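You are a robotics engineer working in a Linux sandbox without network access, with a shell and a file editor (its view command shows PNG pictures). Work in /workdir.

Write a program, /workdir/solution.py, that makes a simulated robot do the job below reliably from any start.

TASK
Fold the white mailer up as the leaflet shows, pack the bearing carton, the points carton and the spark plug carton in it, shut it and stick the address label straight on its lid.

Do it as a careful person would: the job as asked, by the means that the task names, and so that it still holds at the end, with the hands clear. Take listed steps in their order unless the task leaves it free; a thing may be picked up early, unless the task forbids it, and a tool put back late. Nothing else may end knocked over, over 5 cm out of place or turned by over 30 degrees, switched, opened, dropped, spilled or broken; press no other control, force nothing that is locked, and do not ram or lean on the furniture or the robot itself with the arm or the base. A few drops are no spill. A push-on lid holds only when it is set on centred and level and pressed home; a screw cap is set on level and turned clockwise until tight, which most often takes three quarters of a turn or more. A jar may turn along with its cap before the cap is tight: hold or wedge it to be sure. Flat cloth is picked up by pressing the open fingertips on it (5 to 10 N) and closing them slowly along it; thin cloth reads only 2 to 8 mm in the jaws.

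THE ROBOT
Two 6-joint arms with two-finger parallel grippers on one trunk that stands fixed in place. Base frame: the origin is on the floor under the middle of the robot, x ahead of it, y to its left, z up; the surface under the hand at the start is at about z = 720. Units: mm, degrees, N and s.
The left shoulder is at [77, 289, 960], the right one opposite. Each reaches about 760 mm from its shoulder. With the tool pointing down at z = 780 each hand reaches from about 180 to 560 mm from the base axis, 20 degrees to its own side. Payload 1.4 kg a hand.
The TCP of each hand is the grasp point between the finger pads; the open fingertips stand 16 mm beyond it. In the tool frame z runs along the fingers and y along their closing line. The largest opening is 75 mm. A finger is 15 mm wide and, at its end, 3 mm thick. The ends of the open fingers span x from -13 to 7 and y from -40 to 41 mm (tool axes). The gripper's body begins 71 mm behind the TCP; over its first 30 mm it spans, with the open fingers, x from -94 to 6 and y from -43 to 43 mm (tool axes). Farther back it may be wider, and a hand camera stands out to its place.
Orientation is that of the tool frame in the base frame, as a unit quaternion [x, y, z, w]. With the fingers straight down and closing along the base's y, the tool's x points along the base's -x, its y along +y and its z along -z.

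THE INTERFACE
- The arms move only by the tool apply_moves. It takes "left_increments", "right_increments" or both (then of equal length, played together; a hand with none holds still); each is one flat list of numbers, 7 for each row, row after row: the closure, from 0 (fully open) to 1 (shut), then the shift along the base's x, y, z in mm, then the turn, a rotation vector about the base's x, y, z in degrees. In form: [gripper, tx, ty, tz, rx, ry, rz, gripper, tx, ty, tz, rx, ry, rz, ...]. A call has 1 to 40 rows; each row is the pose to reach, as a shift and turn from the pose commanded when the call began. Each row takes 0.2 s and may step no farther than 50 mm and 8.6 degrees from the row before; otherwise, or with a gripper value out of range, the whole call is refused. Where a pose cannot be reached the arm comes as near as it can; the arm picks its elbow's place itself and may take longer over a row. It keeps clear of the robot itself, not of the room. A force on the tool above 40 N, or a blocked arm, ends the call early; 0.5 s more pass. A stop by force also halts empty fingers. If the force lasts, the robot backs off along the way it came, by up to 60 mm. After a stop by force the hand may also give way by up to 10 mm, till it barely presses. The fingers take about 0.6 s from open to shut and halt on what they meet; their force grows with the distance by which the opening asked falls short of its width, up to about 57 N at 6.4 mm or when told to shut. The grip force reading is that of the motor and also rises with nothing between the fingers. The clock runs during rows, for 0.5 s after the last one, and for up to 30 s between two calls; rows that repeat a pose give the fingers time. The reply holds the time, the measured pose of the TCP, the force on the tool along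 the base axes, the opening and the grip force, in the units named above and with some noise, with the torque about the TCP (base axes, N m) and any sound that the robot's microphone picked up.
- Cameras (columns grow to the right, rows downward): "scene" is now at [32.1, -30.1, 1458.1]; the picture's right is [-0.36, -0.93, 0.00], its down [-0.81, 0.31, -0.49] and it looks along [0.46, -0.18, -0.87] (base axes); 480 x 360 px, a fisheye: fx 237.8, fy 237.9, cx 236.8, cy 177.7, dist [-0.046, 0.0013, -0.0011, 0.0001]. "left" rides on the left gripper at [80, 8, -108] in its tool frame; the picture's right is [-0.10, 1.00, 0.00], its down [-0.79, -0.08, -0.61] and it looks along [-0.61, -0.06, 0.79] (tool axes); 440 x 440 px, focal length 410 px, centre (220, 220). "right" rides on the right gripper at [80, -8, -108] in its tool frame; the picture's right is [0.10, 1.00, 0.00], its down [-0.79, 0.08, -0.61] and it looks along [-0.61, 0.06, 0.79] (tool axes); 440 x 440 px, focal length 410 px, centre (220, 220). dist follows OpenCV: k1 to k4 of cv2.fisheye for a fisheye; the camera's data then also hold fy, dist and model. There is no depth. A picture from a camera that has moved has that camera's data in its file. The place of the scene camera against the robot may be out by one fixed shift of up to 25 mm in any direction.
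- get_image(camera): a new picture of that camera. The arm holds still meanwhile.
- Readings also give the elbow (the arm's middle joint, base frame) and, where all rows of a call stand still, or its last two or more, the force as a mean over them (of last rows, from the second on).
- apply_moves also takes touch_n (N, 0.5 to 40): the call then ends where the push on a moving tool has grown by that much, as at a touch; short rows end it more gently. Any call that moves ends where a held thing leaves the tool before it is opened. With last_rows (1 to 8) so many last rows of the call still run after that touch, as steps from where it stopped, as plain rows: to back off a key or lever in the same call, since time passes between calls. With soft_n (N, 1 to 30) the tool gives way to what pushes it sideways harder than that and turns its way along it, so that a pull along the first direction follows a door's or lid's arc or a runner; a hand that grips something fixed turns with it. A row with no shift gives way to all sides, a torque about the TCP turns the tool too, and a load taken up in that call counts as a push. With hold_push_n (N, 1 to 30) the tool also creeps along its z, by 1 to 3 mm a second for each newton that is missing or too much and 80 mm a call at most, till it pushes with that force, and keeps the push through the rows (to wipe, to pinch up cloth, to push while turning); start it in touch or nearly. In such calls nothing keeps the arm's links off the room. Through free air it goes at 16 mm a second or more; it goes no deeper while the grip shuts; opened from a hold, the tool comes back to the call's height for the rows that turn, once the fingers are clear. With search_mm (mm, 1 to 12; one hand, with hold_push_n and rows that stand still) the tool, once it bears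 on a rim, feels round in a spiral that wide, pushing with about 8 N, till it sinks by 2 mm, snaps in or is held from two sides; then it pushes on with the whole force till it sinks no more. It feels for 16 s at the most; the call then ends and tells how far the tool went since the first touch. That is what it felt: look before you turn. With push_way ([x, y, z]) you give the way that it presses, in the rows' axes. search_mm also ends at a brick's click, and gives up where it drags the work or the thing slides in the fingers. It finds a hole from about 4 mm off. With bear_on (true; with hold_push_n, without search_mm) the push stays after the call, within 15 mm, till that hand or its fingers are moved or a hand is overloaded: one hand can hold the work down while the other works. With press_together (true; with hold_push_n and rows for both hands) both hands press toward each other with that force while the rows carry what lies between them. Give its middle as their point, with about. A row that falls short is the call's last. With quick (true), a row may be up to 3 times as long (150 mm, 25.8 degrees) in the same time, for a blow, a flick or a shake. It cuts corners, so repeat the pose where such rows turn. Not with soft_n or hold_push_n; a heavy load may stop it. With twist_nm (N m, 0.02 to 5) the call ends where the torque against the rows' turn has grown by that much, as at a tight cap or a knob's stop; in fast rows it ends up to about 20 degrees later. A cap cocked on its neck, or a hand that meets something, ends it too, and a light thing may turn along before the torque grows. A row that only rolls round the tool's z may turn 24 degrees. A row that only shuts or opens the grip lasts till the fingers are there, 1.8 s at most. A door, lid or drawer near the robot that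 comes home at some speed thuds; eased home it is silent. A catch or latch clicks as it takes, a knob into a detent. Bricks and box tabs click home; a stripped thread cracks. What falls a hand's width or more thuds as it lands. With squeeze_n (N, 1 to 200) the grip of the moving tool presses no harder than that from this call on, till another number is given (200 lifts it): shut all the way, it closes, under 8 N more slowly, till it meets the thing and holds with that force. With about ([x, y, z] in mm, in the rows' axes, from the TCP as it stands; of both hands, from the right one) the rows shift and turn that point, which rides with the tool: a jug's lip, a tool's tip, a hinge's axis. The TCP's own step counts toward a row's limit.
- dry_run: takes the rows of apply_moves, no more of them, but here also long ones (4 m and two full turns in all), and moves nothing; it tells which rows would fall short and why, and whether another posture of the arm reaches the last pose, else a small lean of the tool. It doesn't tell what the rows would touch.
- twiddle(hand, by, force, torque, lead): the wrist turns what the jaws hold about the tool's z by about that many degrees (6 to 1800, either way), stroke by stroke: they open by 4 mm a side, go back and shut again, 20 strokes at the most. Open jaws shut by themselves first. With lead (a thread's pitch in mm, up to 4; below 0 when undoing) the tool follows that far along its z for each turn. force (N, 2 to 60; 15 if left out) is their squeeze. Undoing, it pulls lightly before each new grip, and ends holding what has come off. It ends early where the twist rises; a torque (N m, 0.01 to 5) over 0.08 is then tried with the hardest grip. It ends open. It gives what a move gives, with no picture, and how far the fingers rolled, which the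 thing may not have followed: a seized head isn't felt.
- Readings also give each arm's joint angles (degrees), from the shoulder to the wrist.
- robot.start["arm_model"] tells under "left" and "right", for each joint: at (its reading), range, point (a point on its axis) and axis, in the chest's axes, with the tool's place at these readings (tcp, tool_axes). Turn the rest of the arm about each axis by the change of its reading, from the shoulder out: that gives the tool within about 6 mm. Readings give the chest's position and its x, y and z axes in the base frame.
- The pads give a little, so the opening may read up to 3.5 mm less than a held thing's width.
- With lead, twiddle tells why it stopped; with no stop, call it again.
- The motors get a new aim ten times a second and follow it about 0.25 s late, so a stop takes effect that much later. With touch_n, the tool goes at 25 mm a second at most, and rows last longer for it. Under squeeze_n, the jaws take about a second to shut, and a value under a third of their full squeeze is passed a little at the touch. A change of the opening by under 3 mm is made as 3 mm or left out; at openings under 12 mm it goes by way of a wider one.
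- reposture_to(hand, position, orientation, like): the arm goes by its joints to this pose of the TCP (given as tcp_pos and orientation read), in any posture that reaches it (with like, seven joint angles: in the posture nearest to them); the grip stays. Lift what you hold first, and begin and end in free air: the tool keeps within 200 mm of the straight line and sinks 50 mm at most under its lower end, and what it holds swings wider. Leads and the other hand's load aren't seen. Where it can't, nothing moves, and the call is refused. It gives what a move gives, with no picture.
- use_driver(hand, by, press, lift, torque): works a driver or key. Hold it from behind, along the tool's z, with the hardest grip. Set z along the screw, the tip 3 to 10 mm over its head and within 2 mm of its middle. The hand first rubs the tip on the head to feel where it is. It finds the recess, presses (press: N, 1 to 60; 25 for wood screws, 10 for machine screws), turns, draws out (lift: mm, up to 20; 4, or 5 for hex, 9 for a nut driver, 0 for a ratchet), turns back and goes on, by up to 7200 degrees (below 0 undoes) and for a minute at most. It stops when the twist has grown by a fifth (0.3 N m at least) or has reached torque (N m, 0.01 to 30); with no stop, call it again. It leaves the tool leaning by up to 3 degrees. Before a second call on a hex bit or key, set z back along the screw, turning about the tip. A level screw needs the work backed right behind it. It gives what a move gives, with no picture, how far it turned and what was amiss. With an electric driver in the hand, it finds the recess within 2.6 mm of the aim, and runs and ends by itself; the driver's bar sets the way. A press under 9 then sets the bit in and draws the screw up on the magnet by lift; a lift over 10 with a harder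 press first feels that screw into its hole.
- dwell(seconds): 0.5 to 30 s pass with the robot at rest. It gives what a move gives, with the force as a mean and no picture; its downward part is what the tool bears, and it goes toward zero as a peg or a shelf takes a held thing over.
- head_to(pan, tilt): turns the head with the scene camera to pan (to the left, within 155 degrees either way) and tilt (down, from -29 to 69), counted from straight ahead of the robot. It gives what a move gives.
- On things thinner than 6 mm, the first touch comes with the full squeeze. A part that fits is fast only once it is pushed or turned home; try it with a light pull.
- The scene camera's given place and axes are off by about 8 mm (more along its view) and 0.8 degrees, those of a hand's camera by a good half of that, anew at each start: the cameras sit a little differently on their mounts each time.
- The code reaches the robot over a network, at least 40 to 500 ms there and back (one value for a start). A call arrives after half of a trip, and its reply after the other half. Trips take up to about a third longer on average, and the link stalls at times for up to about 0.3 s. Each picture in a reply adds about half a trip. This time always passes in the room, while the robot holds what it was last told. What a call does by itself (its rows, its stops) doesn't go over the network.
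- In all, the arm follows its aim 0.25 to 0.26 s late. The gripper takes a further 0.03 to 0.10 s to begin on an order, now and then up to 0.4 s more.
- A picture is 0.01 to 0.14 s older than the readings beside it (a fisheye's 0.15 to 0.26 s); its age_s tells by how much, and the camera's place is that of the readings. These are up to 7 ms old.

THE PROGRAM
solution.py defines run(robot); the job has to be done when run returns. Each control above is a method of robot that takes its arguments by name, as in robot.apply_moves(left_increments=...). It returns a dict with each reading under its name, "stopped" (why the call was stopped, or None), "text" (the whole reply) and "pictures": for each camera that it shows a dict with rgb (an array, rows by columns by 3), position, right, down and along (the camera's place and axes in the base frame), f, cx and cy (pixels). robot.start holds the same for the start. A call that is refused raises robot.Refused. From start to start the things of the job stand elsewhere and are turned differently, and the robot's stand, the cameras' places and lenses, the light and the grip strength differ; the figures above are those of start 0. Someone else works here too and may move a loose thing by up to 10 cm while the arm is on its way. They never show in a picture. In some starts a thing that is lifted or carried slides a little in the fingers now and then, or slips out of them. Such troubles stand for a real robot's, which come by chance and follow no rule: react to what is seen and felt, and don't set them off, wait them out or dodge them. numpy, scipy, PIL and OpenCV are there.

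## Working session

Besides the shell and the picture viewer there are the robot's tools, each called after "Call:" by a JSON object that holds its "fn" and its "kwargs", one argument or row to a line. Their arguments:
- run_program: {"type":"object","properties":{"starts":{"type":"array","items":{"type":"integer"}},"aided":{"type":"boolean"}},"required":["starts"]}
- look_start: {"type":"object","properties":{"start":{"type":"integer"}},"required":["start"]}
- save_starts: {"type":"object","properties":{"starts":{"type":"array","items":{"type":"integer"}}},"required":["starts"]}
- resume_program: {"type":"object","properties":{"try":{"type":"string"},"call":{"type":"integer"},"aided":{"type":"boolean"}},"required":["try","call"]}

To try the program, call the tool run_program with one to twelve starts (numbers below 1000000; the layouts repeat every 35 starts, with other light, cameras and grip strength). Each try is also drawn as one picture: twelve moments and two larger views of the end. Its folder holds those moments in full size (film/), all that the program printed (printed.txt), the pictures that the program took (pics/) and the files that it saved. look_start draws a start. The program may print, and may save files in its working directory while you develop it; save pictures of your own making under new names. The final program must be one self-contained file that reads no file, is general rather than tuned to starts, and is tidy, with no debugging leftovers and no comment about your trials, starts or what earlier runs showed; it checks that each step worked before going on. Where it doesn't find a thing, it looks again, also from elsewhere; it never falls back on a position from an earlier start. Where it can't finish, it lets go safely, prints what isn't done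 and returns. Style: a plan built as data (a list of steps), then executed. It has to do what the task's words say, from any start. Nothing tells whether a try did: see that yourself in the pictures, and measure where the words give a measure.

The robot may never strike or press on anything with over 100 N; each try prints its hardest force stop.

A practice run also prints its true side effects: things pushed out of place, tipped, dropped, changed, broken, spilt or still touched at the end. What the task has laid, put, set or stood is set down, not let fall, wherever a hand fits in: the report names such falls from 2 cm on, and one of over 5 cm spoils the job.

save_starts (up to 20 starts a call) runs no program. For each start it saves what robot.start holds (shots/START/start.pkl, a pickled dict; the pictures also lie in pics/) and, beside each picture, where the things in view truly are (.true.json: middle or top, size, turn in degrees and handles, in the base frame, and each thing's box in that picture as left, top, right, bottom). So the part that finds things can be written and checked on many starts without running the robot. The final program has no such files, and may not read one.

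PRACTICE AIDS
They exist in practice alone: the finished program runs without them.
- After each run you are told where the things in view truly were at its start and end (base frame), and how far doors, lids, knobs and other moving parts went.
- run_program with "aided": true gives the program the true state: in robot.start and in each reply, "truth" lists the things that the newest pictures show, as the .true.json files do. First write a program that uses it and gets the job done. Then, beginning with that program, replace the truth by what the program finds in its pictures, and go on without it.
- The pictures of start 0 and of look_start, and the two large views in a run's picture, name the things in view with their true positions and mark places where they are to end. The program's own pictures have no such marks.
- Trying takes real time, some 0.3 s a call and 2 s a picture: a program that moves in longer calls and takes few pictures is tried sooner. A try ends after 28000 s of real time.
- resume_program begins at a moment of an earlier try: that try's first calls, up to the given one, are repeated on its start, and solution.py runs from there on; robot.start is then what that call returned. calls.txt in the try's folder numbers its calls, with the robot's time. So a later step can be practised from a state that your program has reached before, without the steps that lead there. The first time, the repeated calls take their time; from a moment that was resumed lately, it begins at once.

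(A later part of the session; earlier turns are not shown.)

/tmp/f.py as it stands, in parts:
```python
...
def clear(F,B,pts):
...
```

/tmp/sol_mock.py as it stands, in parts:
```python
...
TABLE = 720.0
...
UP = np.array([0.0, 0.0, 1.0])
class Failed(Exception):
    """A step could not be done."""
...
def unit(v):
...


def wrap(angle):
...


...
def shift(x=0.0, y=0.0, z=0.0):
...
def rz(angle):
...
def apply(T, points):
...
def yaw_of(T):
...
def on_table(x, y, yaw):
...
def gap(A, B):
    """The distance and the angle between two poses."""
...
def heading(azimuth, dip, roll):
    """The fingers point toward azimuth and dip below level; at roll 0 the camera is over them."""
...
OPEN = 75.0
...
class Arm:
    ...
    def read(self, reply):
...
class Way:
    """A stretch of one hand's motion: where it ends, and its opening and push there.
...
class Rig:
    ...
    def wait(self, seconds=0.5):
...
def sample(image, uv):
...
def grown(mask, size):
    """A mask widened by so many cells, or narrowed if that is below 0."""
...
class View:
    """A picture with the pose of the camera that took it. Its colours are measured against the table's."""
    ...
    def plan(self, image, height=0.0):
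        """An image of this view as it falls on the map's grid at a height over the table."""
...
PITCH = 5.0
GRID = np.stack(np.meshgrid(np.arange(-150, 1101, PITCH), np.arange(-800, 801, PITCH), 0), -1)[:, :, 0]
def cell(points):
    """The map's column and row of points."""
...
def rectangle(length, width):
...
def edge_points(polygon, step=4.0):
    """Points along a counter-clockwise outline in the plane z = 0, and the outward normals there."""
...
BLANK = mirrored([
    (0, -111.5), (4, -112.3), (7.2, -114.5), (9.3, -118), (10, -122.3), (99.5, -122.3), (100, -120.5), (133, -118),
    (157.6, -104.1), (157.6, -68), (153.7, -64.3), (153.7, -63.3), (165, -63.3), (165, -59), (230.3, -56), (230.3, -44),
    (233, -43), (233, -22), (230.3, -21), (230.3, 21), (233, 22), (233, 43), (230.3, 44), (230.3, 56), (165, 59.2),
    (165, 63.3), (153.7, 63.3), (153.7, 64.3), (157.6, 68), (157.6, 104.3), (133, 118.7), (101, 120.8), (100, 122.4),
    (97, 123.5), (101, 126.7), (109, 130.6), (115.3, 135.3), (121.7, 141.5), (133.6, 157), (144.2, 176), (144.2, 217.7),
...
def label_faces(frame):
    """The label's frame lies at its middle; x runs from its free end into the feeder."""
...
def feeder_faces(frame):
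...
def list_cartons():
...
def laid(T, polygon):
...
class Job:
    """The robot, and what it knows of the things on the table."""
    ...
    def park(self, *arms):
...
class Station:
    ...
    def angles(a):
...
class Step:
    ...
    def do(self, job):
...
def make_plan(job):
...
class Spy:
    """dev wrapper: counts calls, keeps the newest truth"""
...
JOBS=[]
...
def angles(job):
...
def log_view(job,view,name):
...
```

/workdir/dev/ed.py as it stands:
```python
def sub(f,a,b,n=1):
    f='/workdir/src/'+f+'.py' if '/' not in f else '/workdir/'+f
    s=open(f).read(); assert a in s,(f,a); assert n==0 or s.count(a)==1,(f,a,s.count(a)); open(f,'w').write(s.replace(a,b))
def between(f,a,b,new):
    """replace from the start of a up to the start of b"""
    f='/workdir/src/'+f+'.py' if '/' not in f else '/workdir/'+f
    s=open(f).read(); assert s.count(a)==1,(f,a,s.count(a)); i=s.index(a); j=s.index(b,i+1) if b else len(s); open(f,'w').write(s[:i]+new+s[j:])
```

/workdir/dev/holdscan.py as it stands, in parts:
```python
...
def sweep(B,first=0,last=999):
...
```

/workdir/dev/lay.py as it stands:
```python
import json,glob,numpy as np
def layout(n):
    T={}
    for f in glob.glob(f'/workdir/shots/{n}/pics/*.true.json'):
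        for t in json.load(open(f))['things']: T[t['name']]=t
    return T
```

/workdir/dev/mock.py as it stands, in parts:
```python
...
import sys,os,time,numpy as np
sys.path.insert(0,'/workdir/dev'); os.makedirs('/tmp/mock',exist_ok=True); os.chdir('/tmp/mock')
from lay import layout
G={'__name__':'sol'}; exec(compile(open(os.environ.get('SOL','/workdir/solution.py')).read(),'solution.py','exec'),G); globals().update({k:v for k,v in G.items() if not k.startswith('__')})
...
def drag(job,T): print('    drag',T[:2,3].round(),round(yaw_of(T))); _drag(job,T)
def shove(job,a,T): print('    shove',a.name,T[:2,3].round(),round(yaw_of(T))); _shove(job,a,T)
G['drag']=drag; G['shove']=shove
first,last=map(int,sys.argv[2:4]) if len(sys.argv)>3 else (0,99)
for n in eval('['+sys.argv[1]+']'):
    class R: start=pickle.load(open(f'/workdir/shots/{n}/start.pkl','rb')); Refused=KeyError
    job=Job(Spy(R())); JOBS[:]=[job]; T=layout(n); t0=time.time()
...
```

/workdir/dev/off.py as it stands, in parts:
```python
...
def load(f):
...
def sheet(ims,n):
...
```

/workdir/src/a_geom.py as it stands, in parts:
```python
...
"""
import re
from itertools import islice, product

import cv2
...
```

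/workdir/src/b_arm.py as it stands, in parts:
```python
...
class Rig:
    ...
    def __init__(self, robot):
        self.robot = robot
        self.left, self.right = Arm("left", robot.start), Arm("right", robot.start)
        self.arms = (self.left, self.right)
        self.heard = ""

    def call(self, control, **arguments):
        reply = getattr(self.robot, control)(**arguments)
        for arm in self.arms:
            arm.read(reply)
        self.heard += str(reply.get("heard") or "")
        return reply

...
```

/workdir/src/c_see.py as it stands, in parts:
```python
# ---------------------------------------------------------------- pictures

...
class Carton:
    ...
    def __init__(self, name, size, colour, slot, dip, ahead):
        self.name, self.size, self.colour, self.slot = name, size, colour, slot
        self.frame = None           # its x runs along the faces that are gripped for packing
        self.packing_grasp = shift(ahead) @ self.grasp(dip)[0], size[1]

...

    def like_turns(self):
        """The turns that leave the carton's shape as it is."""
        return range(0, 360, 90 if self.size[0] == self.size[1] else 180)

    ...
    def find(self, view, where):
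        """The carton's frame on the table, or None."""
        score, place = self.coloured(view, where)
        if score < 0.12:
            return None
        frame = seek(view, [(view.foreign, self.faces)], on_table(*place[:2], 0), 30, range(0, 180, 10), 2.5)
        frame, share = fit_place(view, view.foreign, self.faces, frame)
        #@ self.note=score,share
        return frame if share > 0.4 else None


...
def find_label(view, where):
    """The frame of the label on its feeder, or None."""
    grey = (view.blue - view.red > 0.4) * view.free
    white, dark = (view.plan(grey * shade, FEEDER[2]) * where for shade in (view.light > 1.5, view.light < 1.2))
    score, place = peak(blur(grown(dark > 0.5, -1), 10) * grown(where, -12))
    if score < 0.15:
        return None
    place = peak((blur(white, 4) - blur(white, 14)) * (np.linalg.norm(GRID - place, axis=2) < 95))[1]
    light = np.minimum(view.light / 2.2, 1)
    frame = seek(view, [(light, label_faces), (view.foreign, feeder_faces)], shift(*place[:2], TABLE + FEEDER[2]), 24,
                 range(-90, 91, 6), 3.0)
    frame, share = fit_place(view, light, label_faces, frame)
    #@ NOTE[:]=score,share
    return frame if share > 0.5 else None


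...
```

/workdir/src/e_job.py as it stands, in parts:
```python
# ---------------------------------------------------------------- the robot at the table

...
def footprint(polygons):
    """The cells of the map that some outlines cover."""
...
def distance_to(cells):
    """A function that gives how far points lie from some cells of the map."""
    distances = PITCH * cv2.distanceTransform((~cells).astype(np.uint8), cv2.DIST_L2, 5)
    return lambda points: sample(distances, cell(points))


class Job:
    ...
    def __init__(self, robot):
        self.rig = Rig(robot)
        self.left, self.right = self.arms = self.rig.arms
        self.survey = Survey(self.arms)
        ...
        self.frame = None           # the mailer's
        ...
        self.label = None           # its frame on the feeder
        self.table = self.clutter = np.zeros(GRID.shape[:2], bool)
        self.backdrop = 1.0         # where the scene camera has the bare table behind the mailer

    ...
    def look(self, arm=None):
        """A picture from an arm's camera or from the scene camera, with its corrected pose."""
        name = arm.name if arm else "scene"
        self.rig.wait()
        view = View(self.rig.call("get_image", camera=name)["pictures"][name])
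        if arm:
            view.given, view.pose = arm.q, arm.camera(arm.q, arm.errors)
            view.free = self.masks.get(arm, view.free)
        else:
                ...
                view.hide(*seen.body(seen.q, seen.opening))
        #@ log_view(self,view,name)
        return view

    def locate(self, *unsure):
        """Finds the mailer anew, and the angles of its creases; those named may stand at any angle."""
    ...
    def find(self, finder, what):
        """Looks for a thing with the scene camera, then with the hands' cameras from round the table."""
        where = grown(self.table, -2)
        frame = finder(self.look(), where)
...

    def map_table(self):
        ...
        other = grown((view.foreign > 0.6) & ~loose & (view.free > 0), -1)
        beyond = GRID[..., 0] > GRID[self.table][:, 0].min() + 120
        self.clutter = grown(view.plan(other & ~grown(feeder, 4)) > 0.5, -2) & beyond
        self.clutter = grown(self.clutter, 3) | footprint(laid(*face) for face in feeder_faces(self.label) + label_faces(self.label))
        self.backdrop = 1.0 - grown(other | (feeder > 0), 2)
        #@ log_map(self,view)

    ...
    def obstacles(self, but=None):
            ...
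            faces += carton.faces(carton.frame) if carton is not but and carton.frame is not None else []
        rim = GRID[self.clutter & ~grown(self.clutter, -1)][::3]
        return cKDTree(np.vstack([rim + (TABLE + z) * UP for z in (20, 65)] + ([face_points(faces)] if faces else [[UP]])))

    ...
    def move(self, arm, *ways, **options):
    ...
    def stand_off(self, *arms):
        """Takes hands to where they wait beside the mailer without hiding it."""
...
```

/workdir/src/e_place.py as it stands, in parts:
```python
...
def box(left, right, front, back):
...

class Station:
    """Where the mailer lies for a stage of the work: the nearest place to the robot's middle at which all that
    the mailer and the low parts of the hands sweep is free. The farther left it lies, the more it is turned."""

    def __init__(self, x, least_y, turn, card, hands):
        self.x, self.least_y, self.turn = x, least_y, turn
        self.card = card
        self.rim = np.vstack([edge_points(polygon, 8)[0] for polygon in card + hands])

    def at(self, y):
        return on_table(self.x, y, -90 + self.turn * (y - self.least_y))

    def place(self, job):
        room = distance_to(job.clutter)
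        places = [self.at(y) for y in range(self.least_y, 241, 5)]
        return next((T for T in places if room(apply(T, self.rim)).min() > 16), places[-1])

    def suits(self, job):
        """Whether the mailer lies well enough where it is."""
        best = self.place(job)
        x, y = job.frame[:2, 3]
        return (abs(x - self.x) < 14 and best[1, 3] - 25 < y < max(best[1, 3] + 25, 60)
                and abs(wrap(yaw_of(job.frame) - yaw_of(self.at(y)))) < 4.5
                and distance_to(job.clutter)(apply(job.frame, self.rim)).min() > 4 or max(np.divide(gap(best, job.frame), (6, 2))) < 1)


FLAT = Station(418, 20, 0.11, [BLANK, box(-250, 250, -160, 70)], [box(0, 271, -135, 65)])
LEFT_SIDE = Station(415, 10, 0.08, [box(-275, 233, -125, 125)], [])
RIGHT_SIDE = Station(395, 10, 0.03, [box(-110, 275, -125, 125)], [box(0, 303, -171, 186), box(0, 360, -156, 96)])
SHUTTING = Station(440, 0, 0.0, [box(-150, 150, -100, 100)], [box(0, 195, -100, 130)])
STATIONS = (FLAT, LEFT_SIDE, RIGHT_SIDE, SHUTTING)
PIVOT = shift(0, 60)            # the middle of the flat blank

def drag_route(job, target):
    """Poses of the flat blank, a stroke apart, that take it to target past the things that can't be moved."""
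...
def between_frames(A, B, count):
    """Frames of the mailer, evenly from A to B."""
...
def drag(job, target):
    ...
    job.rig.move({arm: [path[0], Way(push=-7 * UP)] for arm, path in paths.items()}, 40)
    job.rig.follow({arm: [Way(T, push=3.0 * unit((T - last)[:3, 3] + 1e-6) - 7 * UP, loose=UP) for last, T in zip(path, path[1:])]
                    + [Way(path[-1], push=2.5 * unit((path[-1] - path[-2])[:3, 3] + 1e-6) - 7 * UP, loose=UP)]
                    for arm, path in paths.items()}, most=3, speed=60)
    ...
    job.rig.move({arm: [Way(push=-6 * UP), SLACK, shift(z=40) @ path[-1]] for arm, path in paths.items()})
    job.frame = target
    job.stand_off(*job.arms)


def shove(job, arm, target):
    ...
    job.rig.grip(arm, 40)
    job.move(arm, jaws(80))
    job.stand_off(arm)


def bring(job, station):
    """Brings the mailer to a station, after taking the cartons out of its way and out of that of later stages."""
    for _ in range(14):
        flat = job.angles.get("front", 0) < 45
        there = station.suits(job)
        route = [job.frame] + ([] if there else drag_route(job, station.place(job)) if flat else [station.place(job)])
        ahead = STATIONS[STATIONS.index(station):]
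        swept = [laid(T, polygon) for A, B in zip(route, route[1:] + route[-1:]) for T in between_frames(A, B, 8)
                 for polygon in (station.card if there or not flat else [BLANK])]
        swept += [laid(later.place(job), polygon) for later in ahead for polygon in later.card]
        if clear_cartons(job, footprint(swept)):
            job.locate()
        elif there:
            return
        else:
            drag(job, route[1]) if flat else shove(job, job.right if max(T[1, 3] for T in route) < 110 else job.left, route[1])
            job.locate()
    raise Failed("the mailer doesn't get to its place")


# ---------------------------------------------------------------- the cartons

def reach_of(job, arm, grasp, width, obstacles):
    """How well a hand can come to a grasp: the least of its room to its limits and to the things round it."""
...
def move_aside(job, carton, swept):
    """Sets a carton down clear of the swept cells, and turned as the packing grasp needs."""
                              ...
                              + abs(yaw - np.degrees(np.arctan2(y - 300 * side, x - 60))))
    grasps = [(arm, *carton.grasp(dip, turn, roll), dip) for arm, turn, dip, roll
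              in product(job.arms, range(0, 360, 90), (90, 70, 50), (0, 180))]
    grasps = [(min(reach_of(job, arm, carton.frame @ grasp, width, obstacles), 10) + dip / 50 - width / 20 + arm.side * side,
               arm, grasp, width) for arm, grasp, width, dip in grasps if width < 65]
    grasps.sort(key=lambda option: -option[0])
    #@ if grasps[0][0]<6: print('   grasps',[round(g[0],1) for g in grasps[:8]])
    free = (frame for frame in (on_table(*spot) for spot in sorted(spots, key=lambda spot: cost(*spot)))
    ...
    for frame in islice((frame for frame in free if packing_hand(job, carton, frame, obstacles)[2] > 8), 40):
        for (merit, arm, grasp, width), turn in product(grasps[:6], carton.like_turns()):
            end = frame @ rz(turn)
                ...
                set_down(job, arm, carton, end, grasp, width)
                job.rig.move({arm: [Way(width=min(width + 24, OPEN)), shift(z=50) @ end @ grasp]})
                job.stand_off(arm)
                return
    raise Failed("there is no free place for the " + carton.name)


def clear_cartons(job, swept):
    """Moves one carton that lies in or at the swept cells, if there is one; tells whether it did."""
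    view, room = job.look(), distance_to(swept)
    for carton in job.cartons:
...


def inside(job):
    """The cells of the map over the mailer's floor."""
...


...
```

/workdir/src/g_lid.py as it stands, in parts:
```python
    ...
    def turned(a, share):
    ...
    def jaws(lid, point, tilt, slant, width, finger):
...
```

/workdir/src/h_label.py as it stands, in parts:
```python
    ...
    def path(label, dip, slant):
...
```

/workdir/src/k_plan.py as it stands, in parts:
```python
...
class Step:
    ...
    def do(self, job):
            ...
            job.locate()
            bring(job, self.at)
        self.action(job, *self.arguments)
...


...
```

View /workdir/v/b.png

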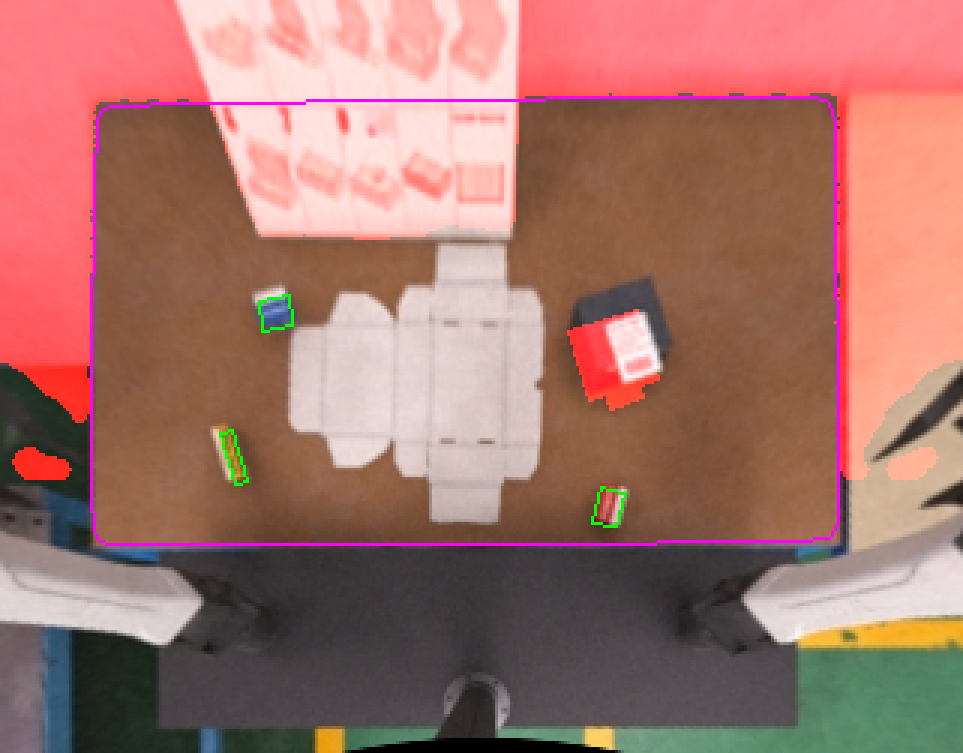

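View /workdir/v/a.png

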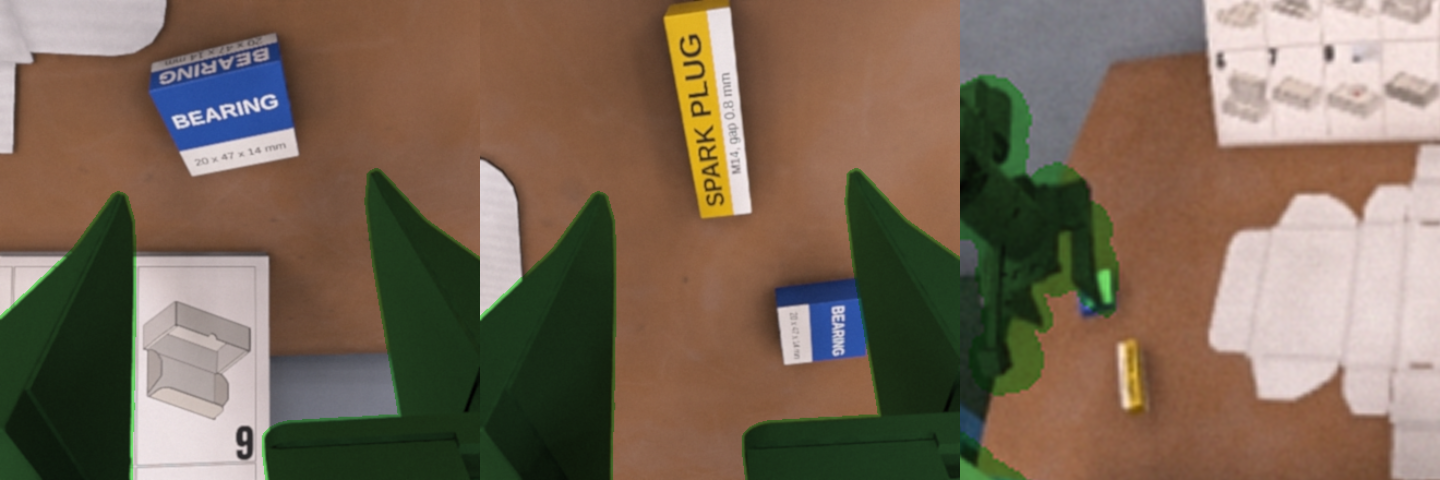

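```bash
cd /workdir && cat > dev/plans.py <<'E'
exec(open('/workdir/dev/off.py').read()); sys.path.insert(0,'/workdir/dev'); from lay import layout
ims=[]
for n in range(int(sys.argv[1]),int(sys.argv[2])):
    s=pickle.load(open(f'/workdir/shots/{n}/start.pkl','rb')); v=View(s['pictures']['scene'])
    im=np.dstack([v.plan(v.rgb[...,k]) for k in (2,1,0)]).astype(np.uint8); T=layout(n)
    P=lambda p,c:cv2.polylines(im,[cell(p).round().astype(np.int32)],True,c)
    for k,t in T.items():
        if 'carton' in k or 'label' in k: P(laid(on_table(*t['centre'][:2],t['yaw']),rectangle(*t['size'][:2])),(0,255,255))
    P(laid(on_table(418,20,-90),BLANK),(255,255,0))
    im=np.ascontiguousarray(im.transpose(1,0,2)[::-1,::-1][20:200,25:290]); cv2.putText(im,str(n),(3,18),0,.6,(0,255,255),2); ims.append(im)
sheet(ims,6)
E
python3 dev/plans.py 0 35
```

```text
(no output)
```

View /workdir/v/a.png

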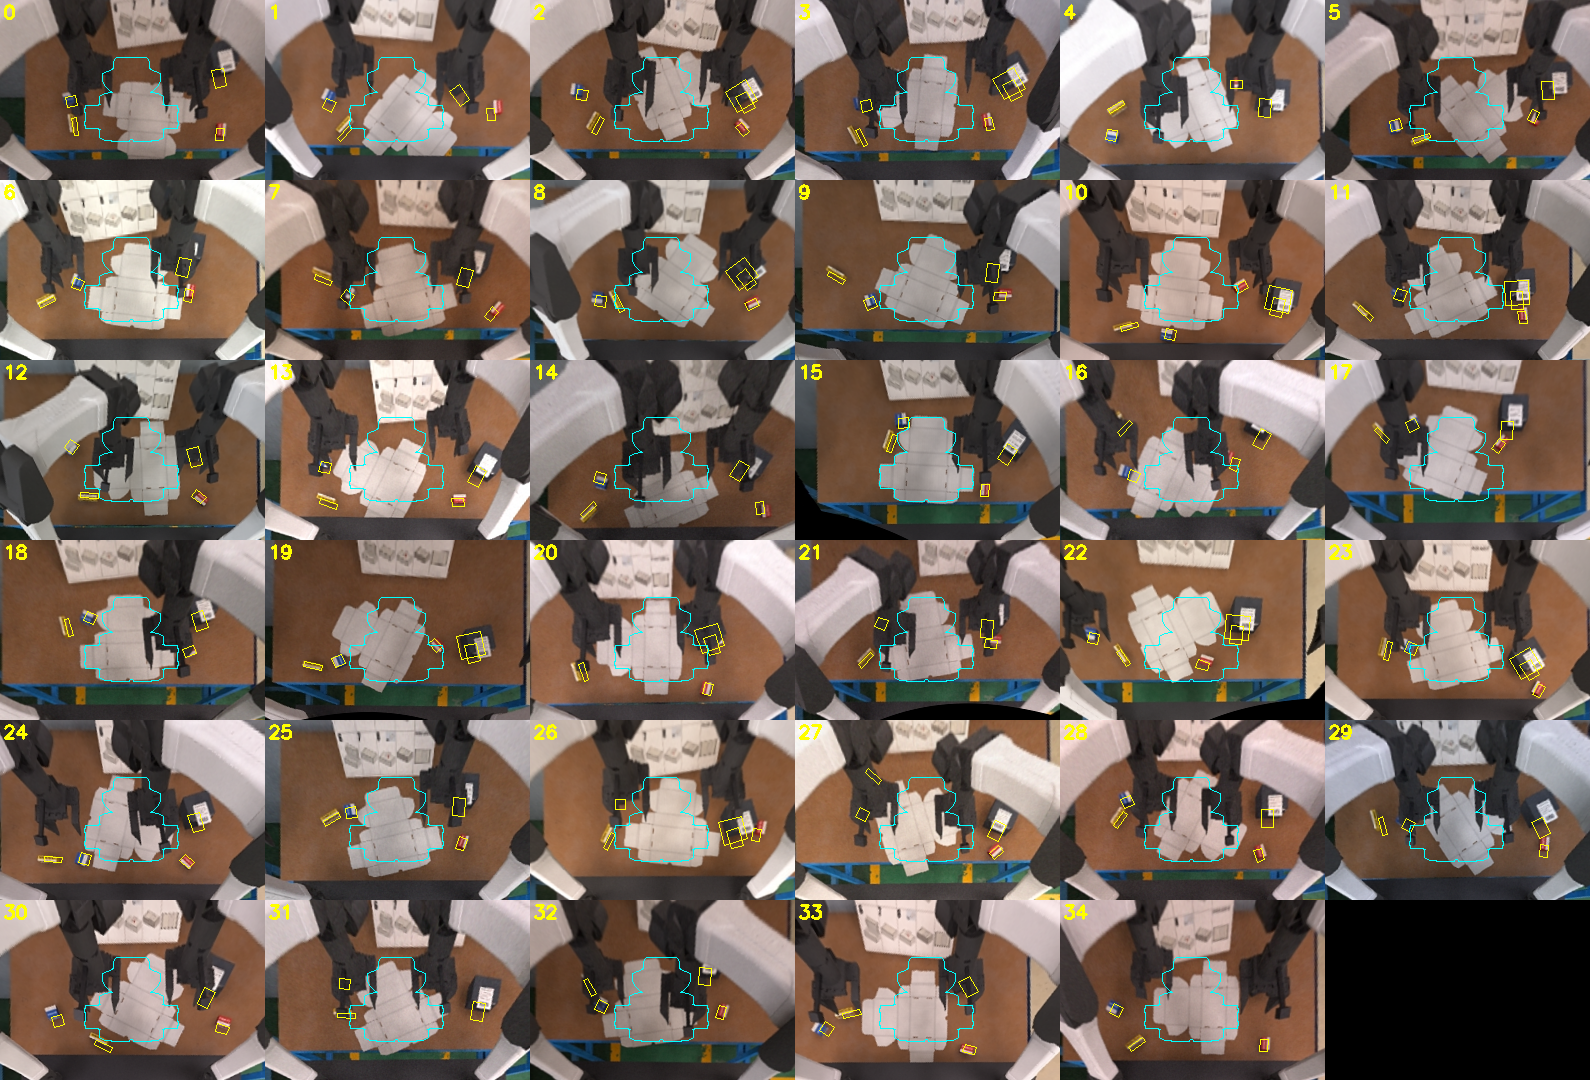

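```bash
cd /workdir && sed -i 's/^first,last=map/#MAIN\nfirst,last=map/' dev/mock.py && cat > dev/scan2.py <<'E'
"""scan2.py first last xs ys turns: worst lean / gap of plan steps over mailer places"""
import sys
exec(open('/workdir/dev/mock.py').read().partition('#MAIN')[0]); import io,contextlib
first,last=map(int,sys.argv[1:3]); xs,ys,ts=map(eval,sys.argv[3:6]); G['bring']=lambda *a:None
for x in xs:
  for y in ys:
    row=[]
    for t in ts:
        class R: start=pickle.load(open('/workdir/shots/18/start.pkl','rb')); Refused=KeyError
        job=Job(Spy(R())); JOBS[:]=[job]; job.frame=on_table(x,y,-90+t); job.cartons=[]; job.label=shift(900,-700,795); worst=(0,'',0); out=io.StringIO(); steps_=make_plan(Job(Spy(R()))); 
        job.cartons=list_cartons(); plan=make_plan(job); job.cartons=[]
        with contextlib.redirect_stdout(out):
            job.park()
            for k,step in enumerate(plan[:last+1]):
                job.assume=dict(job.angles); LEANS.clear()
                if k>=first:
                    try: step.do(job); worst=max([worst]+[(l,n[0],k) for n,l in LEANS])
                    except Failed as e: worst=(99,'F',k); break
                job.angles.update({m:u[0] for m,u in step.bends.items()})
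        gaps=[int(g) for g in re.findall(r'cmd (-?\d+)',out.getvalue())]
        row.append('%+3d:%3.0f%s@%-2d%s'%(t,*worst,' g%-3d'%min(gaps) if gaps else '     '))
    print(x,'%4d'%y,*row,flush=True)
E
(timeout 550 python3 dev/scan2.py 2 7 "(360,380)" "(-100,-40,20,100,170,240,300)" "(-10,0,10,20,30,40)" > /tmp/s1.txt &  timeout 550 python3 dev/scan2.py 2 7 "(400,420)" "(-100,-40,20,100,170,240,300)" "(-10,0,10,20,30,40)" > /tmp/s2.txt; wait); cat /tmp/s1.txt /tmp/s2.txt
```

```text
360 -100 -10: 17l@5        +0: 18l@5       +10: 17l@5       +20: 18r@5       +30: 99F@5       +40: 99F@5      
360  -40 -10: 17l@5        +0: 18l@5       +10: 17l@5       +20: 15l@5       +30: 21l@7       +40: 99F@5      
360   20 -10: 17l@5        +0: 18l@5       +10: 17l@5       +20: 18l@7       +30: 21l@7       +40: 99F@5      
360  100 -10: 25l@7        +0: 18l@5       +10: 17l@5       +20: 17l@7       +30: 99F@7       +40: 99F@5      
360  170 -10: 99F@7        +0: 99F@7       +10: 20l@7       +20: 17l@7       +30: 99F@7       +40: 99F@5      
360  240 -10: 99F@7        +0: 99F@7       +10: 99F@7       +20: 99F@7       +30: 99F@7       +40: 99F@5      
360  300 -10: 99F@5        +0: 99F@7       +10: 99F@7       +20: 99F@7       +30: 99F@5       +40: 99F@5      
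380 -100 -10: 16r@7        +0: 12l@5       +10: 13r@5       +20: 19r@5       +30: 99F@5       +40: 99F@5      
380  -40 -10: 16r@7        +0: 12l@5       +10: 11l@5       +20: 14r@5       +30: 22r@5       +40: 99F@5      
380   20 -10: 15r@7        +0: 12l@5       +10: 11l@5       +20:  9r@5       +30: 19r@5       +40: 99F@5      
380  100 -10: 24l@7        +0: 12l@5       +10: 11l@5       +20: 11l@7       +30: 25l@7       +40: 99F@5      
380  170 -10: 99F@7        +0: 99F@7       +10: 17l@7       +20: 10r@7       +30: 20r@7       +40: 99F@5      
380  240 -10: 99F@7        +0: 99F@7       +10: 99F@7       +20: 99F@7       +30: 99F@7       +40: 99F@5      
380  300 -10: 99F@7        +0: 99F@7       +10: 99F@7       +20: 99F@7       +30: 99F@5       +40: 99F@5      
400 -100 -10: 11r@7        +0:  8l@6       +10: 13r@5       +20: 20r@5       +30: 99F@5       +40: 99F@5      
400  -40 -10: 11r@7        +0:  5l@5       +10:  6r@5       +20: 15r@5       +30: 99F@5       +40: 99F@5      
400   20 -10: 11r@7        +0:  5l@5       +10:  4l@5       +20: 11r@5       +30: 22r@5       +40: 99F@5      
400  100 -10: 22l@7        +0: 10l@7       +10:  4l@5       +20:  9r@7       +30: 22r@5       +40: 99F@5      
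400  170 -10: 99F@7        +0: 99F@7       +10: 16l@7       +20: 14r@7       +30: 24r@7       +40: 99F@5      
400  240 -10: 99F@7        +0: 99F@7       +10: 99F@7       +20: 23r@7       +30: 99F@7       +40: 99F@5      
400  300 -10: 99F@2        +0: 99F@7       +10: 99F@7       +20: 99F@5       +30: 99F@5       +40: 99F@5      
420 -100 -10: 12l@6        +0: 11l@6       +10: 14r@5       +20: 22r@5       +30: 99F@5       +40: 99F@5      
420  -40 -10:  5l@7        +0:  2l@6       +10:  7r@5       +20: 17r@5       +30: 99F@5       +40: 99F@5      
420   20 -10:  6l@7        +0:  0@0       +10:  3r@5       +20: 13r@5       +30: 99F@5       +40: 99F@5      
420  100 -10: 20l@7        +0:  9l@7       +10:  3r@7       +20: 13r@7       +30: 99F@5       +40: 99F@5      
420  170 -10: 99F@7        +0: 99F@7       +10: 12l@7       +20: 18r@7       +30: 99F@5       +40: 99F@5      
420  240 -10: 99F@7        +0: 99F@7       +10: 99F@7       +20: 99F@7       +30: 99F@5       +40: 99F@5      
420  300 -10: 99F@2        +0: 99F@2       +10: 99F@7       +20: 99F@5       +30: 99F@5       +40: 99F@5      
```

```bash
cd /workdir && awk '$1>=170 && $1<=268' runs/073_start20/moves.txt | grep "r want" | grep "l want" | cut -c1-200 | sed -E 's/ +/ /g' | tail -32; ls -l --time-style=full-iso runs/073_start20 | awk '{print $7,$9}' | sort | sed -n '2p;$p'; head -3 runs/073_start20/calls.txt; tail -2 runs/073_start20/calls.txt
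```

```text
179 l want[ 42. 291. 3.] miss[1. 2. 2.] push[ 3.3 2.5 -7. ] w0 g44 r want[-39. 12. 3.] miss[-0. -3. 1.] push[-2.2 2.5 -7. ] w0 g42
180 l want[ 42. 291. 3.] miss[2. 3. 2.] push[ 2.8 2. -7. ] w0 g44 r want[-39. 12. 3.] miss[-0. -3. 0.] push[-1.9 2.4 -7. ] w0 g42
183 l want[ 42. 291. 43.] miss[ 4. -1. 1.] push[0. 0. 0.] w0 g44 r want[-39. 12. 43.] miss[ 4. -1. -0.] push[0. 0. 0.] w0 g42
192 l want[-80. 180. 9.] miss[-10. -4. -4.] push[0. 0. 0.] w0 g44 r want[ 80. -60. 9.] miss[-4. -5. -3.] push[0. 0. 0.] w0 g42
197 l want[-80. 180. 3.] miss[3. 1. 3.] push[ 0. 0. -7.] w0 g44 r want[ 80. -60. 3.] miss[-0. 0. 1.] push[ 0. 0. -7.] w0 g42
198 l want[-74. 200. 3.] miss[ -4. -13. 3.] push[ 0.6 2.8 -7. ] w0 g44 r want[ 63. -53. 3.] miss[11. -4. 3.] push[-2.8 1.1 -7. ] w0 g42
199 l want[-68. 219. 3.] miss[-4. -6. 2.] push[ 0.8 4.1 -7. ] w0 g44 r want[ 46. -46. 3.] miss[-0. 1. 3.] push[-3.7 1.5 -7. ] w0 g42
200 l want[-60. 237. 3.] miss[-3. -1. 2.] push[ 1.1 4.5 -7. ] w0 g44 r want[ 28. -37. 3.] miss[-5. 1. 2.] push[-3.7 1.6 -7. ] w0 g42
201 l want[-53. 254. 3.] miss[-1. 2. 2.] push[ 1.5 4.6 -7. ] w0 g44 r want[ 10. -27. 3.] miss[-2. 0. 2.] push[-3.2 1.6 -7. ] w0 g42
202 l want[-53. 254. 3.] miss[-1. 3. 3.] push[ 1.4 3.9 -7. ] w0 g43 r want[ 10. -27. 3.] miss[-4. 1. 1.] push[-2.5 1.3 -7. ] w0 g42
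205 l want[-53. 254. 43.] miss[6. 3. 1.] push[0. 0. 0.] w0 g44 r want[ 10. -27. 43.] miss[ 1. 0. -5.] push[0. 0. 0.] w0 g42
214 l want[-110. 150. 9.] miss[-3. -5. -2.] push[0. 0. 0.] w0 g44 r want[120. -30. 9.] miss[ 1. 5. 10.] push[0. 0. 0.] w0 g42
219 l want[-110. 150. 3.] miss[2. 2. 3.] push[ 0. 0. -7.] w0 g44 r want[120. -30. 3.] miss[1. 4. 2.] push[ 0. 0. -7.] w0 g41
220 l want[-109. 172. 3.] miss[ -2. -14. 2.] push[ 0. 2.8 -7. ] w0 g44 r want[101. -30. 3.] miss[11. 2. 3.] push[-3.1 -0.3 -7. ] w0 g42
221 l want[-107. 194. 3.] miss[-0. -7. 2.] push[-0. 4.1 -7. ] w0 g44 r want[ 82. -29. 3.] miss[3. 1. 3.] push[-4. -0.3 -7. ] w0 g41
222 l want[-104. 214. 3.] miss[1. 6. 3.] push[ 0. 4.7 -7. ] w0 g44 r want[ 61. -27. 3.] miss[-6. -1. 4.] push[-4.3 -0.1 -7. ] w0 g41
223 l want[-100. 233. 3.] miss[0. 7. 2.] push[ 0.2 4.2 -7. ] w0 g44 r want[ 39. -23. 3.] miss[-11. -5. 1.] push[-3.7 0.1 -7. ] w0 g41
224 l want[-96. 251. 3.] miss[-1. 2. 2.] push[ 0.5 3.5 -7. ] w0 g43 r want[ 17. -19. 3.] miss[-3. -6. 2.] push[-2.7 0.6 -7. ] w0 g42
225 l want[-96. 251. 3.] miss[-1. 2. 2.] push[ 0.5 2.9 -7. ] w0 g44 r want[ 17. -19. 3.] miss[-4. -6. 1.] push[-2. 1. -7.] w0 g42
228 l want[-96. 251. 43.] miss[ 0. -1. -3.] push[0. 0. 0.] w0 g44 r want[ 17. -19. 43.] miss[ 0. -3. -6.] push[0. 0. 0.] w0 g42
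237 l want[-130. 100. 9.] miss[-1. -4. -1.] push[0. 0. 0.] w0 g44 r want[130. -10. 9.] miss[-1. 1. 4.] push[0. 0. 0.] w0 g42
242 l want[-130. 100. 3.] miss[-1. 3. 3.] push[ 0. 0. -7.] w0 g43 r want[130. -10. 3.] miss[-1. 6. 3.] push[ 0. 0. -7.] w0 g42
243 l want[-134. 114. 3.] miss[ 2. -15. 1.] push[-0.7 2.6 -7. ] w0 g44 r want[119. -11. 3.] miss[7. 5. 2.] push[-3. -0.6 -7. ] w0 g42
244 l want[-138. 127. 3.] miss[ 2. -14. 2.] push[-1.1 3.8 -7. ] w0 g44 r want[108. -11. 3.] miss[7. 4. 2.] push[-3.5 -1. -7. ] w0 g42
245 l want[-138. 127. 3.] miss[ 2. -9. 2.] push[-1.4 4.3 -7. ] w0 g43 r want[108. -11. 3.] miss[3. 3. 2.] push[-3.7 -1.3 -7. ] w0 g42
248 l want[-138. 127. 43.] miss[ 5. -1. -2.] push[0. 0. 0.] w0 g44 r want[108. -11. 43.] miss[ 7. -6. -16.] push[0. 0. 0.] w0 g41
257 l want[-130. 100. 9.] miss[-1. -3. -2.] push[0. 0. 0.] w0 g44 r want[130. -0. 9.] miss[-3. 5. 12.] push[0. 0. 0.] w0 g42
262 l want[-130. 100. 3.] miss[-0. 2. 3.] push[ 0. 0. -7.] w0 g44 r want[130. -0. 3.] miss[ 1. -0. 2.] push[ 0. 0. -7.] w0 g42
263 l want[-133. 105. 3.] miss[ 1. -5. 2.] push[-1.3 2.5 -7. ] w0 g43 r want[126. 1. 3.] miss[ 3. -2. 3.] push[-3. 0.6 -7. ] w0 g42
264 l want[-135. 111. 3.] miss[ 1. -7. 2.] push[-1.4 2.9 -7. ] w0 g43 r want[121. 2. 3.] miss[ 4. -3. 2.] push[-3.3 0.8 -7. ] w0 g42
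265 l want[-135. 111. 3.] miss[ 2. -7. 2.] push[-1.4 3. -7. ] w0 g44 r want[121. 2. 3.] miss[ 4. -3. 3.] push[-3.1 1. -7. ] w0 g42
268 l want[-135. 111. 43.] miss[ 4. -0. -3.] push[0. 0. 0.] w0 g44 r want[121. 2. 43.] miss[ 7. -7. -16.] push[0. 0. 0.] w0 g42
00:00:00.000000000 calls.txt
07:16:24.222599978 film
1 1.2 s head_to
2 5.4 s apply_moves
3 10.3 s apply_moves
415 762.4 s get_image
416 762.4 s get_image
```

```bash
cd /workdir && python3 - <<'E'
import sys; sys.path.insert(0,'dev'); from lay import layout
import numpy as np
for n in range(35):
    T=layout(n)
    s=[(k[:5],[round(v) for v in t['centre'][:2]],round(t['yaw'])) for k,t in T.items() if 'carton' in k and (t['centre'][0]>575 or abs(t['centre'][1])>430 or t['centre'][0]<260)]
    print(n,s,[k for k in ('bearing carton','points carton','spark plug carton','address label') if k not in T]) if s or len([k for k in T if 'carton' in k])<3 else 0
E
```

```text
1 [('point', [429, -454], -176)] []
4 [('point', [580, -206], -93)] []
6 [('spark', [390, 443], -62)] []
7 [('point', [332, -454], 140)] []
8 [('point', [379, -433], -64)] []
9 [('spark', [511, 471], 60)] []
10 [('beari', [230, 126], 79)] []
11 [('spark', [335, 475], -131)] []
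14 [('point', [263, -471], -175), ('spark', [253, 385], 135)] []
15 [('beari', [687, 134], 5), ('spark', [585, 192], 161)] []
16 [('spark', [661, 353], -44)] []
17 [('beari', [676, 241], 115), ('spark', [626, 393], 44)] []
18 [('beari', [612, 225], 66)] []
19 [('spark', [372, 438], -102)] []
20 [('point', [258, -214], -15)] ['bearing carton']
21 [('beari', [583, 246], -21)] []
22 [('beari', [509, 510], -103)] []
23 [('point', [249, -391], 151)] []
26 [('beari', [580, 225], 2), ('point', [427, -455], -11)] []
27 [('spark', [720, 284], 49)] []
28 [('beari', [593, 340], 23)] []
30 [('point', [357, -433], -108)] []
31 [('beari', [583, 279], 85)] ['points carton']
33 [('beari', [358, 518], 149), ('point', [255, -196], -106)] []
```

```bash
cd /workdir/dev && python3 - <<'E'
from ed import *
between('e_place','class Station:','PIVOT =','''class Station:
    """Where the mailer lies for a stage of the work: as near to a handy place as may be, with room for all that it
    and the low parts of the hands sweep. The farther left it lies, the more it is turned."""

    def __init__(self, x, y, most_y, turn, card, hands):
        self.x, self.y, self.most_y, self.turn, self.card = x, y, most_y, turn, card
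        self.rim = np.vstack([edge_points(polygon, 8)[0] for polygon in card + hands])

    def yaw(self, y):
        return -90 + self.turn * (y - self.y)

    def cost(self, frame, room):
        x, y = frame[:2, 3]
        lack = max(0, 15 - room(apply(frame, self.rim)).min())
        return np.square([(x - self.x) / 12, (y - self.y) / 50, wrap(yaw_of(frame) - self.yaw(y)) / 4, lack / 2]).sum()

    def place(self, job):
        room = distance_to(job.clutter)
        return min((on_table(x, y, self.yaw(y) + skew) for x, y, skew in product(
            range(self.x, self.x - 55, -6), range(self.y - 60, self.most_y + 1, 10), (-4, 0, 4))), key=lambda T: self.cost(T, room))

    def suits(self, job):
        """Whether the mailer lies well enough where it is."""
        return self.cost(job.frame, distance_to(job.clutter)) < 1.5 or max(np.divide(gap(self.place(job), job.frame), (9, 3))) < 1


FLAT = Station(416, 20, 180, 0.12, [BLANK, box(-250, 250, -160, 70)], [box(0, 271, -135, 65)])
LEFT_SIDE = Station(415, 10, 180, 0.08, [box(-275, 233, -125, 125)], [])
RIGHT_SIDE = Station(395, 10, 240, 0.03, [box(-110, 275, -125, 125)], [box(0, 303, -171, 186), box(0, 360, -156, 96)])
SHUTTING = Station(440, 0, 120, 0.0, [box(-150, 150, -100, 100)], [box(0, 195, -100, 130)])
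STATIONS = (FLAT, LEFT_SIDE, RIGHT_SIDE, SHUTTING)
''')
sub('e_place','Way(T, push=3.0 *','Way(T, push=3.8 *')
sub('e_place','[Way(path[-1], push=2.5 * unit((path[-1] - path[-2])[:3, 3] + 1e-6) - 7 * UP, loose=UP)]','[Way(path[-1], push=3 * unit((path[-1] - path[-2])[:3, 3] + 1e-6) - 7 * UP, loose=UP)] * 2')
sub('e_place','''    job.frame = target
    job.stand_off(*job.arms)
''','''    job.frame = target
''')
sub('e_place','''    job.move(arm, jaws(80))
    job.stand_off(arm)
''','''    job.move(arm, jaws(80))
''')
between('e_place','def bring(','# ------','''def bring(job, station):
    """Brings the mailer to a station, after taking the cartons out of its way and out of that of later stages."""
    for _ in range(16):
        job.park()
        job.locate()
        flat, there, place = job.angles.get("front", 0) < 45, station.suits(job), station.place(job)
        route = [job.frame] + ([] if there else drag_route(job, place) if flat else [place])
        swept = [laid(T, polygon) for A, B in zip(route, route[1:] + route[-1:]) for T in between_frames(A, B, 8)
                 for polygon in (station.card if there or not flat else [BLANK])]
        for later in STATIONS[STATIONS.index(station):]:
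            swept += [laid(T, polygon) for T in [later.place(job)] for polygon in later.card]
        if clear_cartons(job, footprint(swept)):
            continue
        if there:
            return
        if flat:
            drag(job, route[1])
        else:
            shove(job, job.right if max(T[1, 3] for T in route) < 110 else job.left, place)
    raise Failed("the mailer doesn't get to its place")


''')
sub('e_place','''                job.rig.move({arm: [Way(width=min(width + 24, OPEN)), shift(z=50) @ end @ grasp]})
                job.stand_off(arm)
''','''                job.rig.move({arm: [Way(width=min(width + 24, OPEN)), shift(z=50) @ end @ grasp]})
''')
between('e_place','    view, room = job.look(), distance_to(swept)','def inside(','''    room = distance_to(swept)
    for carton in job.cartons:
        carton.frame = job.find(carton.find, carton.name)
    for carton in job.cartons:
        if room(laid(carton.frame, rectangle(*carton.size[:2]))).min() < 14:
            move_aside(job, carton, swept)
            return True
    return False


''')
sub('e_place','''    grasps = [(arm, *carton.grasp(dip, turn, roll), dip) for arm, turn, dip, roll
              in product(job.arms, range(0, 360, 90), (90, 70, 50), (0, 180))]
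    grasps = [(min(reach_of(job, arm, carton.frame @ grasp, width, obstacles), 10) + dip / 50 - width / 20 + arm.side * side,
               arm, grasp, width) for arm, grasp, width, dip in grasps if width < 65]
    grasps.sort(key=lambda option: -option[0])
''','''    grasps = []
    for arm, turn, dip, roll, ahead in product(job.arms, range(0, 360, 90), (90, 70, 55, 45), (0, 180), (0, -0.25)):
        grasp, width = carton.grasp(dip, ahead, turn, roll)
        if width < 65:
            reach = reach_of(job, arm, carton.frame @ grasp, width, obstacles)
            grasps.append((min(reach, 10) + dip / 50 + 8 * ahead - width / 20 + arm.side * side, arm, grasp, width))
    grasps.sort(key=lambda option: -option[0])
''')
sub('e_place','grasps[:6]','grasps[:10]')
between('c_see','        self.packing_grasp =','    def like_turns','''        self.packing_grasp = self.grasp(dip, ahead)

    def grasp(self, dip, ahead, turn=0, roll=180):
        """The fingertips' pose in the carton's frame, a share of its length ahead of its middle, and its width there."""
        length, width = np.roll(self.size[:2], turn // 90)
        return rz(turn) @ shift(ahead * length, 0, self.size[2] / 2 - 1) @ heading(0, dip, roll), width

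''')
sub('c_see','48, -5)','48, -0.1)'); sub('c_see','65, 7)','65, 0.18)')
sub('c_see','return frame if share > 0.4 else None','return frame if share > 0.5 else None')
sub('k_plan','''            job.locate()
            bring(job, self.at)''','''            bring(job, self.at)''')
# scene pictures are kept while nothing moves
sub('e_job','''        name = arm.name if arm else "scene"
        self.rig.wait()
''','''        name = arm.name if arm else "scene"
        if not arm and self.scene[0] == self.rig.calls:
            return copy(self.scene[1])
        self.rig.wait()
''')
sub('e_job','''        #@ log_view(self,view,name)
        return view''','''        #@ log_view(self,view,name)
        if not arm:
            self.scene = self.rig.calls, view
        return copy(view)''')
sub('e_job','''        self.backdrop = 1.0 ''','''        self.scene = None, None     # the newest scene picture, and the count of calls when it was taken
        self.backdrop = 1.0 ''')
sub('b_arm','''        self.heard = ""

''','''        self.heard, self.calls = "", 0

''')
sub('b_arm','''        reply = getattr(self.robot, control)(**arguments)
''','''        self.calls += 1
        reply = getattr(self.robot, control)(**arguments)
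''')
sub('a_geom','import re\n','import re\nfrom copy import copy\n')
sub('e_job','where = grown(self.table, -2)','where = grown(self.table, -4)')
between('e_job','        beyond = GRID','        self.backdrop = 1.0 - grown','''        self.tall = grown(grown(view.plan(other & ~grown(feeder, 4)) > 0.5, -2) & grown(self.table, -8), 3)
        self.clutter = self.tall | footprint(laid(*face) for face in feeder_faces(self.label) + label_faces(self.label))
''')
sub('e_job','self.table = self.clutter = np.zeros','self.table = self.tall = self.clutter = np.zeros')
sub('e_job','''        rim = GRID[self.clutter & ~grown(self.clutter, -1)][::3]
        return cKDTree(np.vstack([rim + (TABLE + z) * UP for z in (20, 65)] +''','''        rim = GRID[self.tall & ~grown(self.tall, -1)][::3]
        return cKDTree(np.vstack([rim + (0.15 * z, 0, TABLE + z) for z in range(10, 300, 30)] +''')
sub('e_job','''    return lambda points: sample(distances, cell(points))''','''    return lambda points: sample(distances, cell(points))''')
sub('e_job','distances = PITCH * cv2.distanceTransform((~cells).astype(np.uint8), cv2.DIST_L2, 5)','distances = PITCH * np.minimum(cv2.distanceTransform((~cells).astype(np.uint8), cv2.DIST_L2, 5), 200)')
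E
grep -n "def calibrate" -A32 ../src/e_job.py | head -5
```

```text
253:    def calibrate(self, count):
254-        """Learns the errors of the arms and cameras from pictures of the blank where it lies now."""
255-        survey = self.survey
256-        self.frame, scene = self.sight_blank()
257-        survey.places.append([*self.frame[:2, 3], yaw_of(self.frame)])Traceback (most recent call last):
  File "<stdin>", line 121, in <module>
  File "/workdir/dev/ed.py", line 3, in sub
    s=open(f).read(); assert a in s,(f,a); assert n==0 or s.count(a)==1,(f,a,s.count(a)); open(f,'w').write(s.replace(a,b))
                                                  ^^^^^^^^^^^^^^^^^^^^^
AssertionError: ('/workdir/src/e_job.py', '        self.backdrop = 1.0 ', 2)
```

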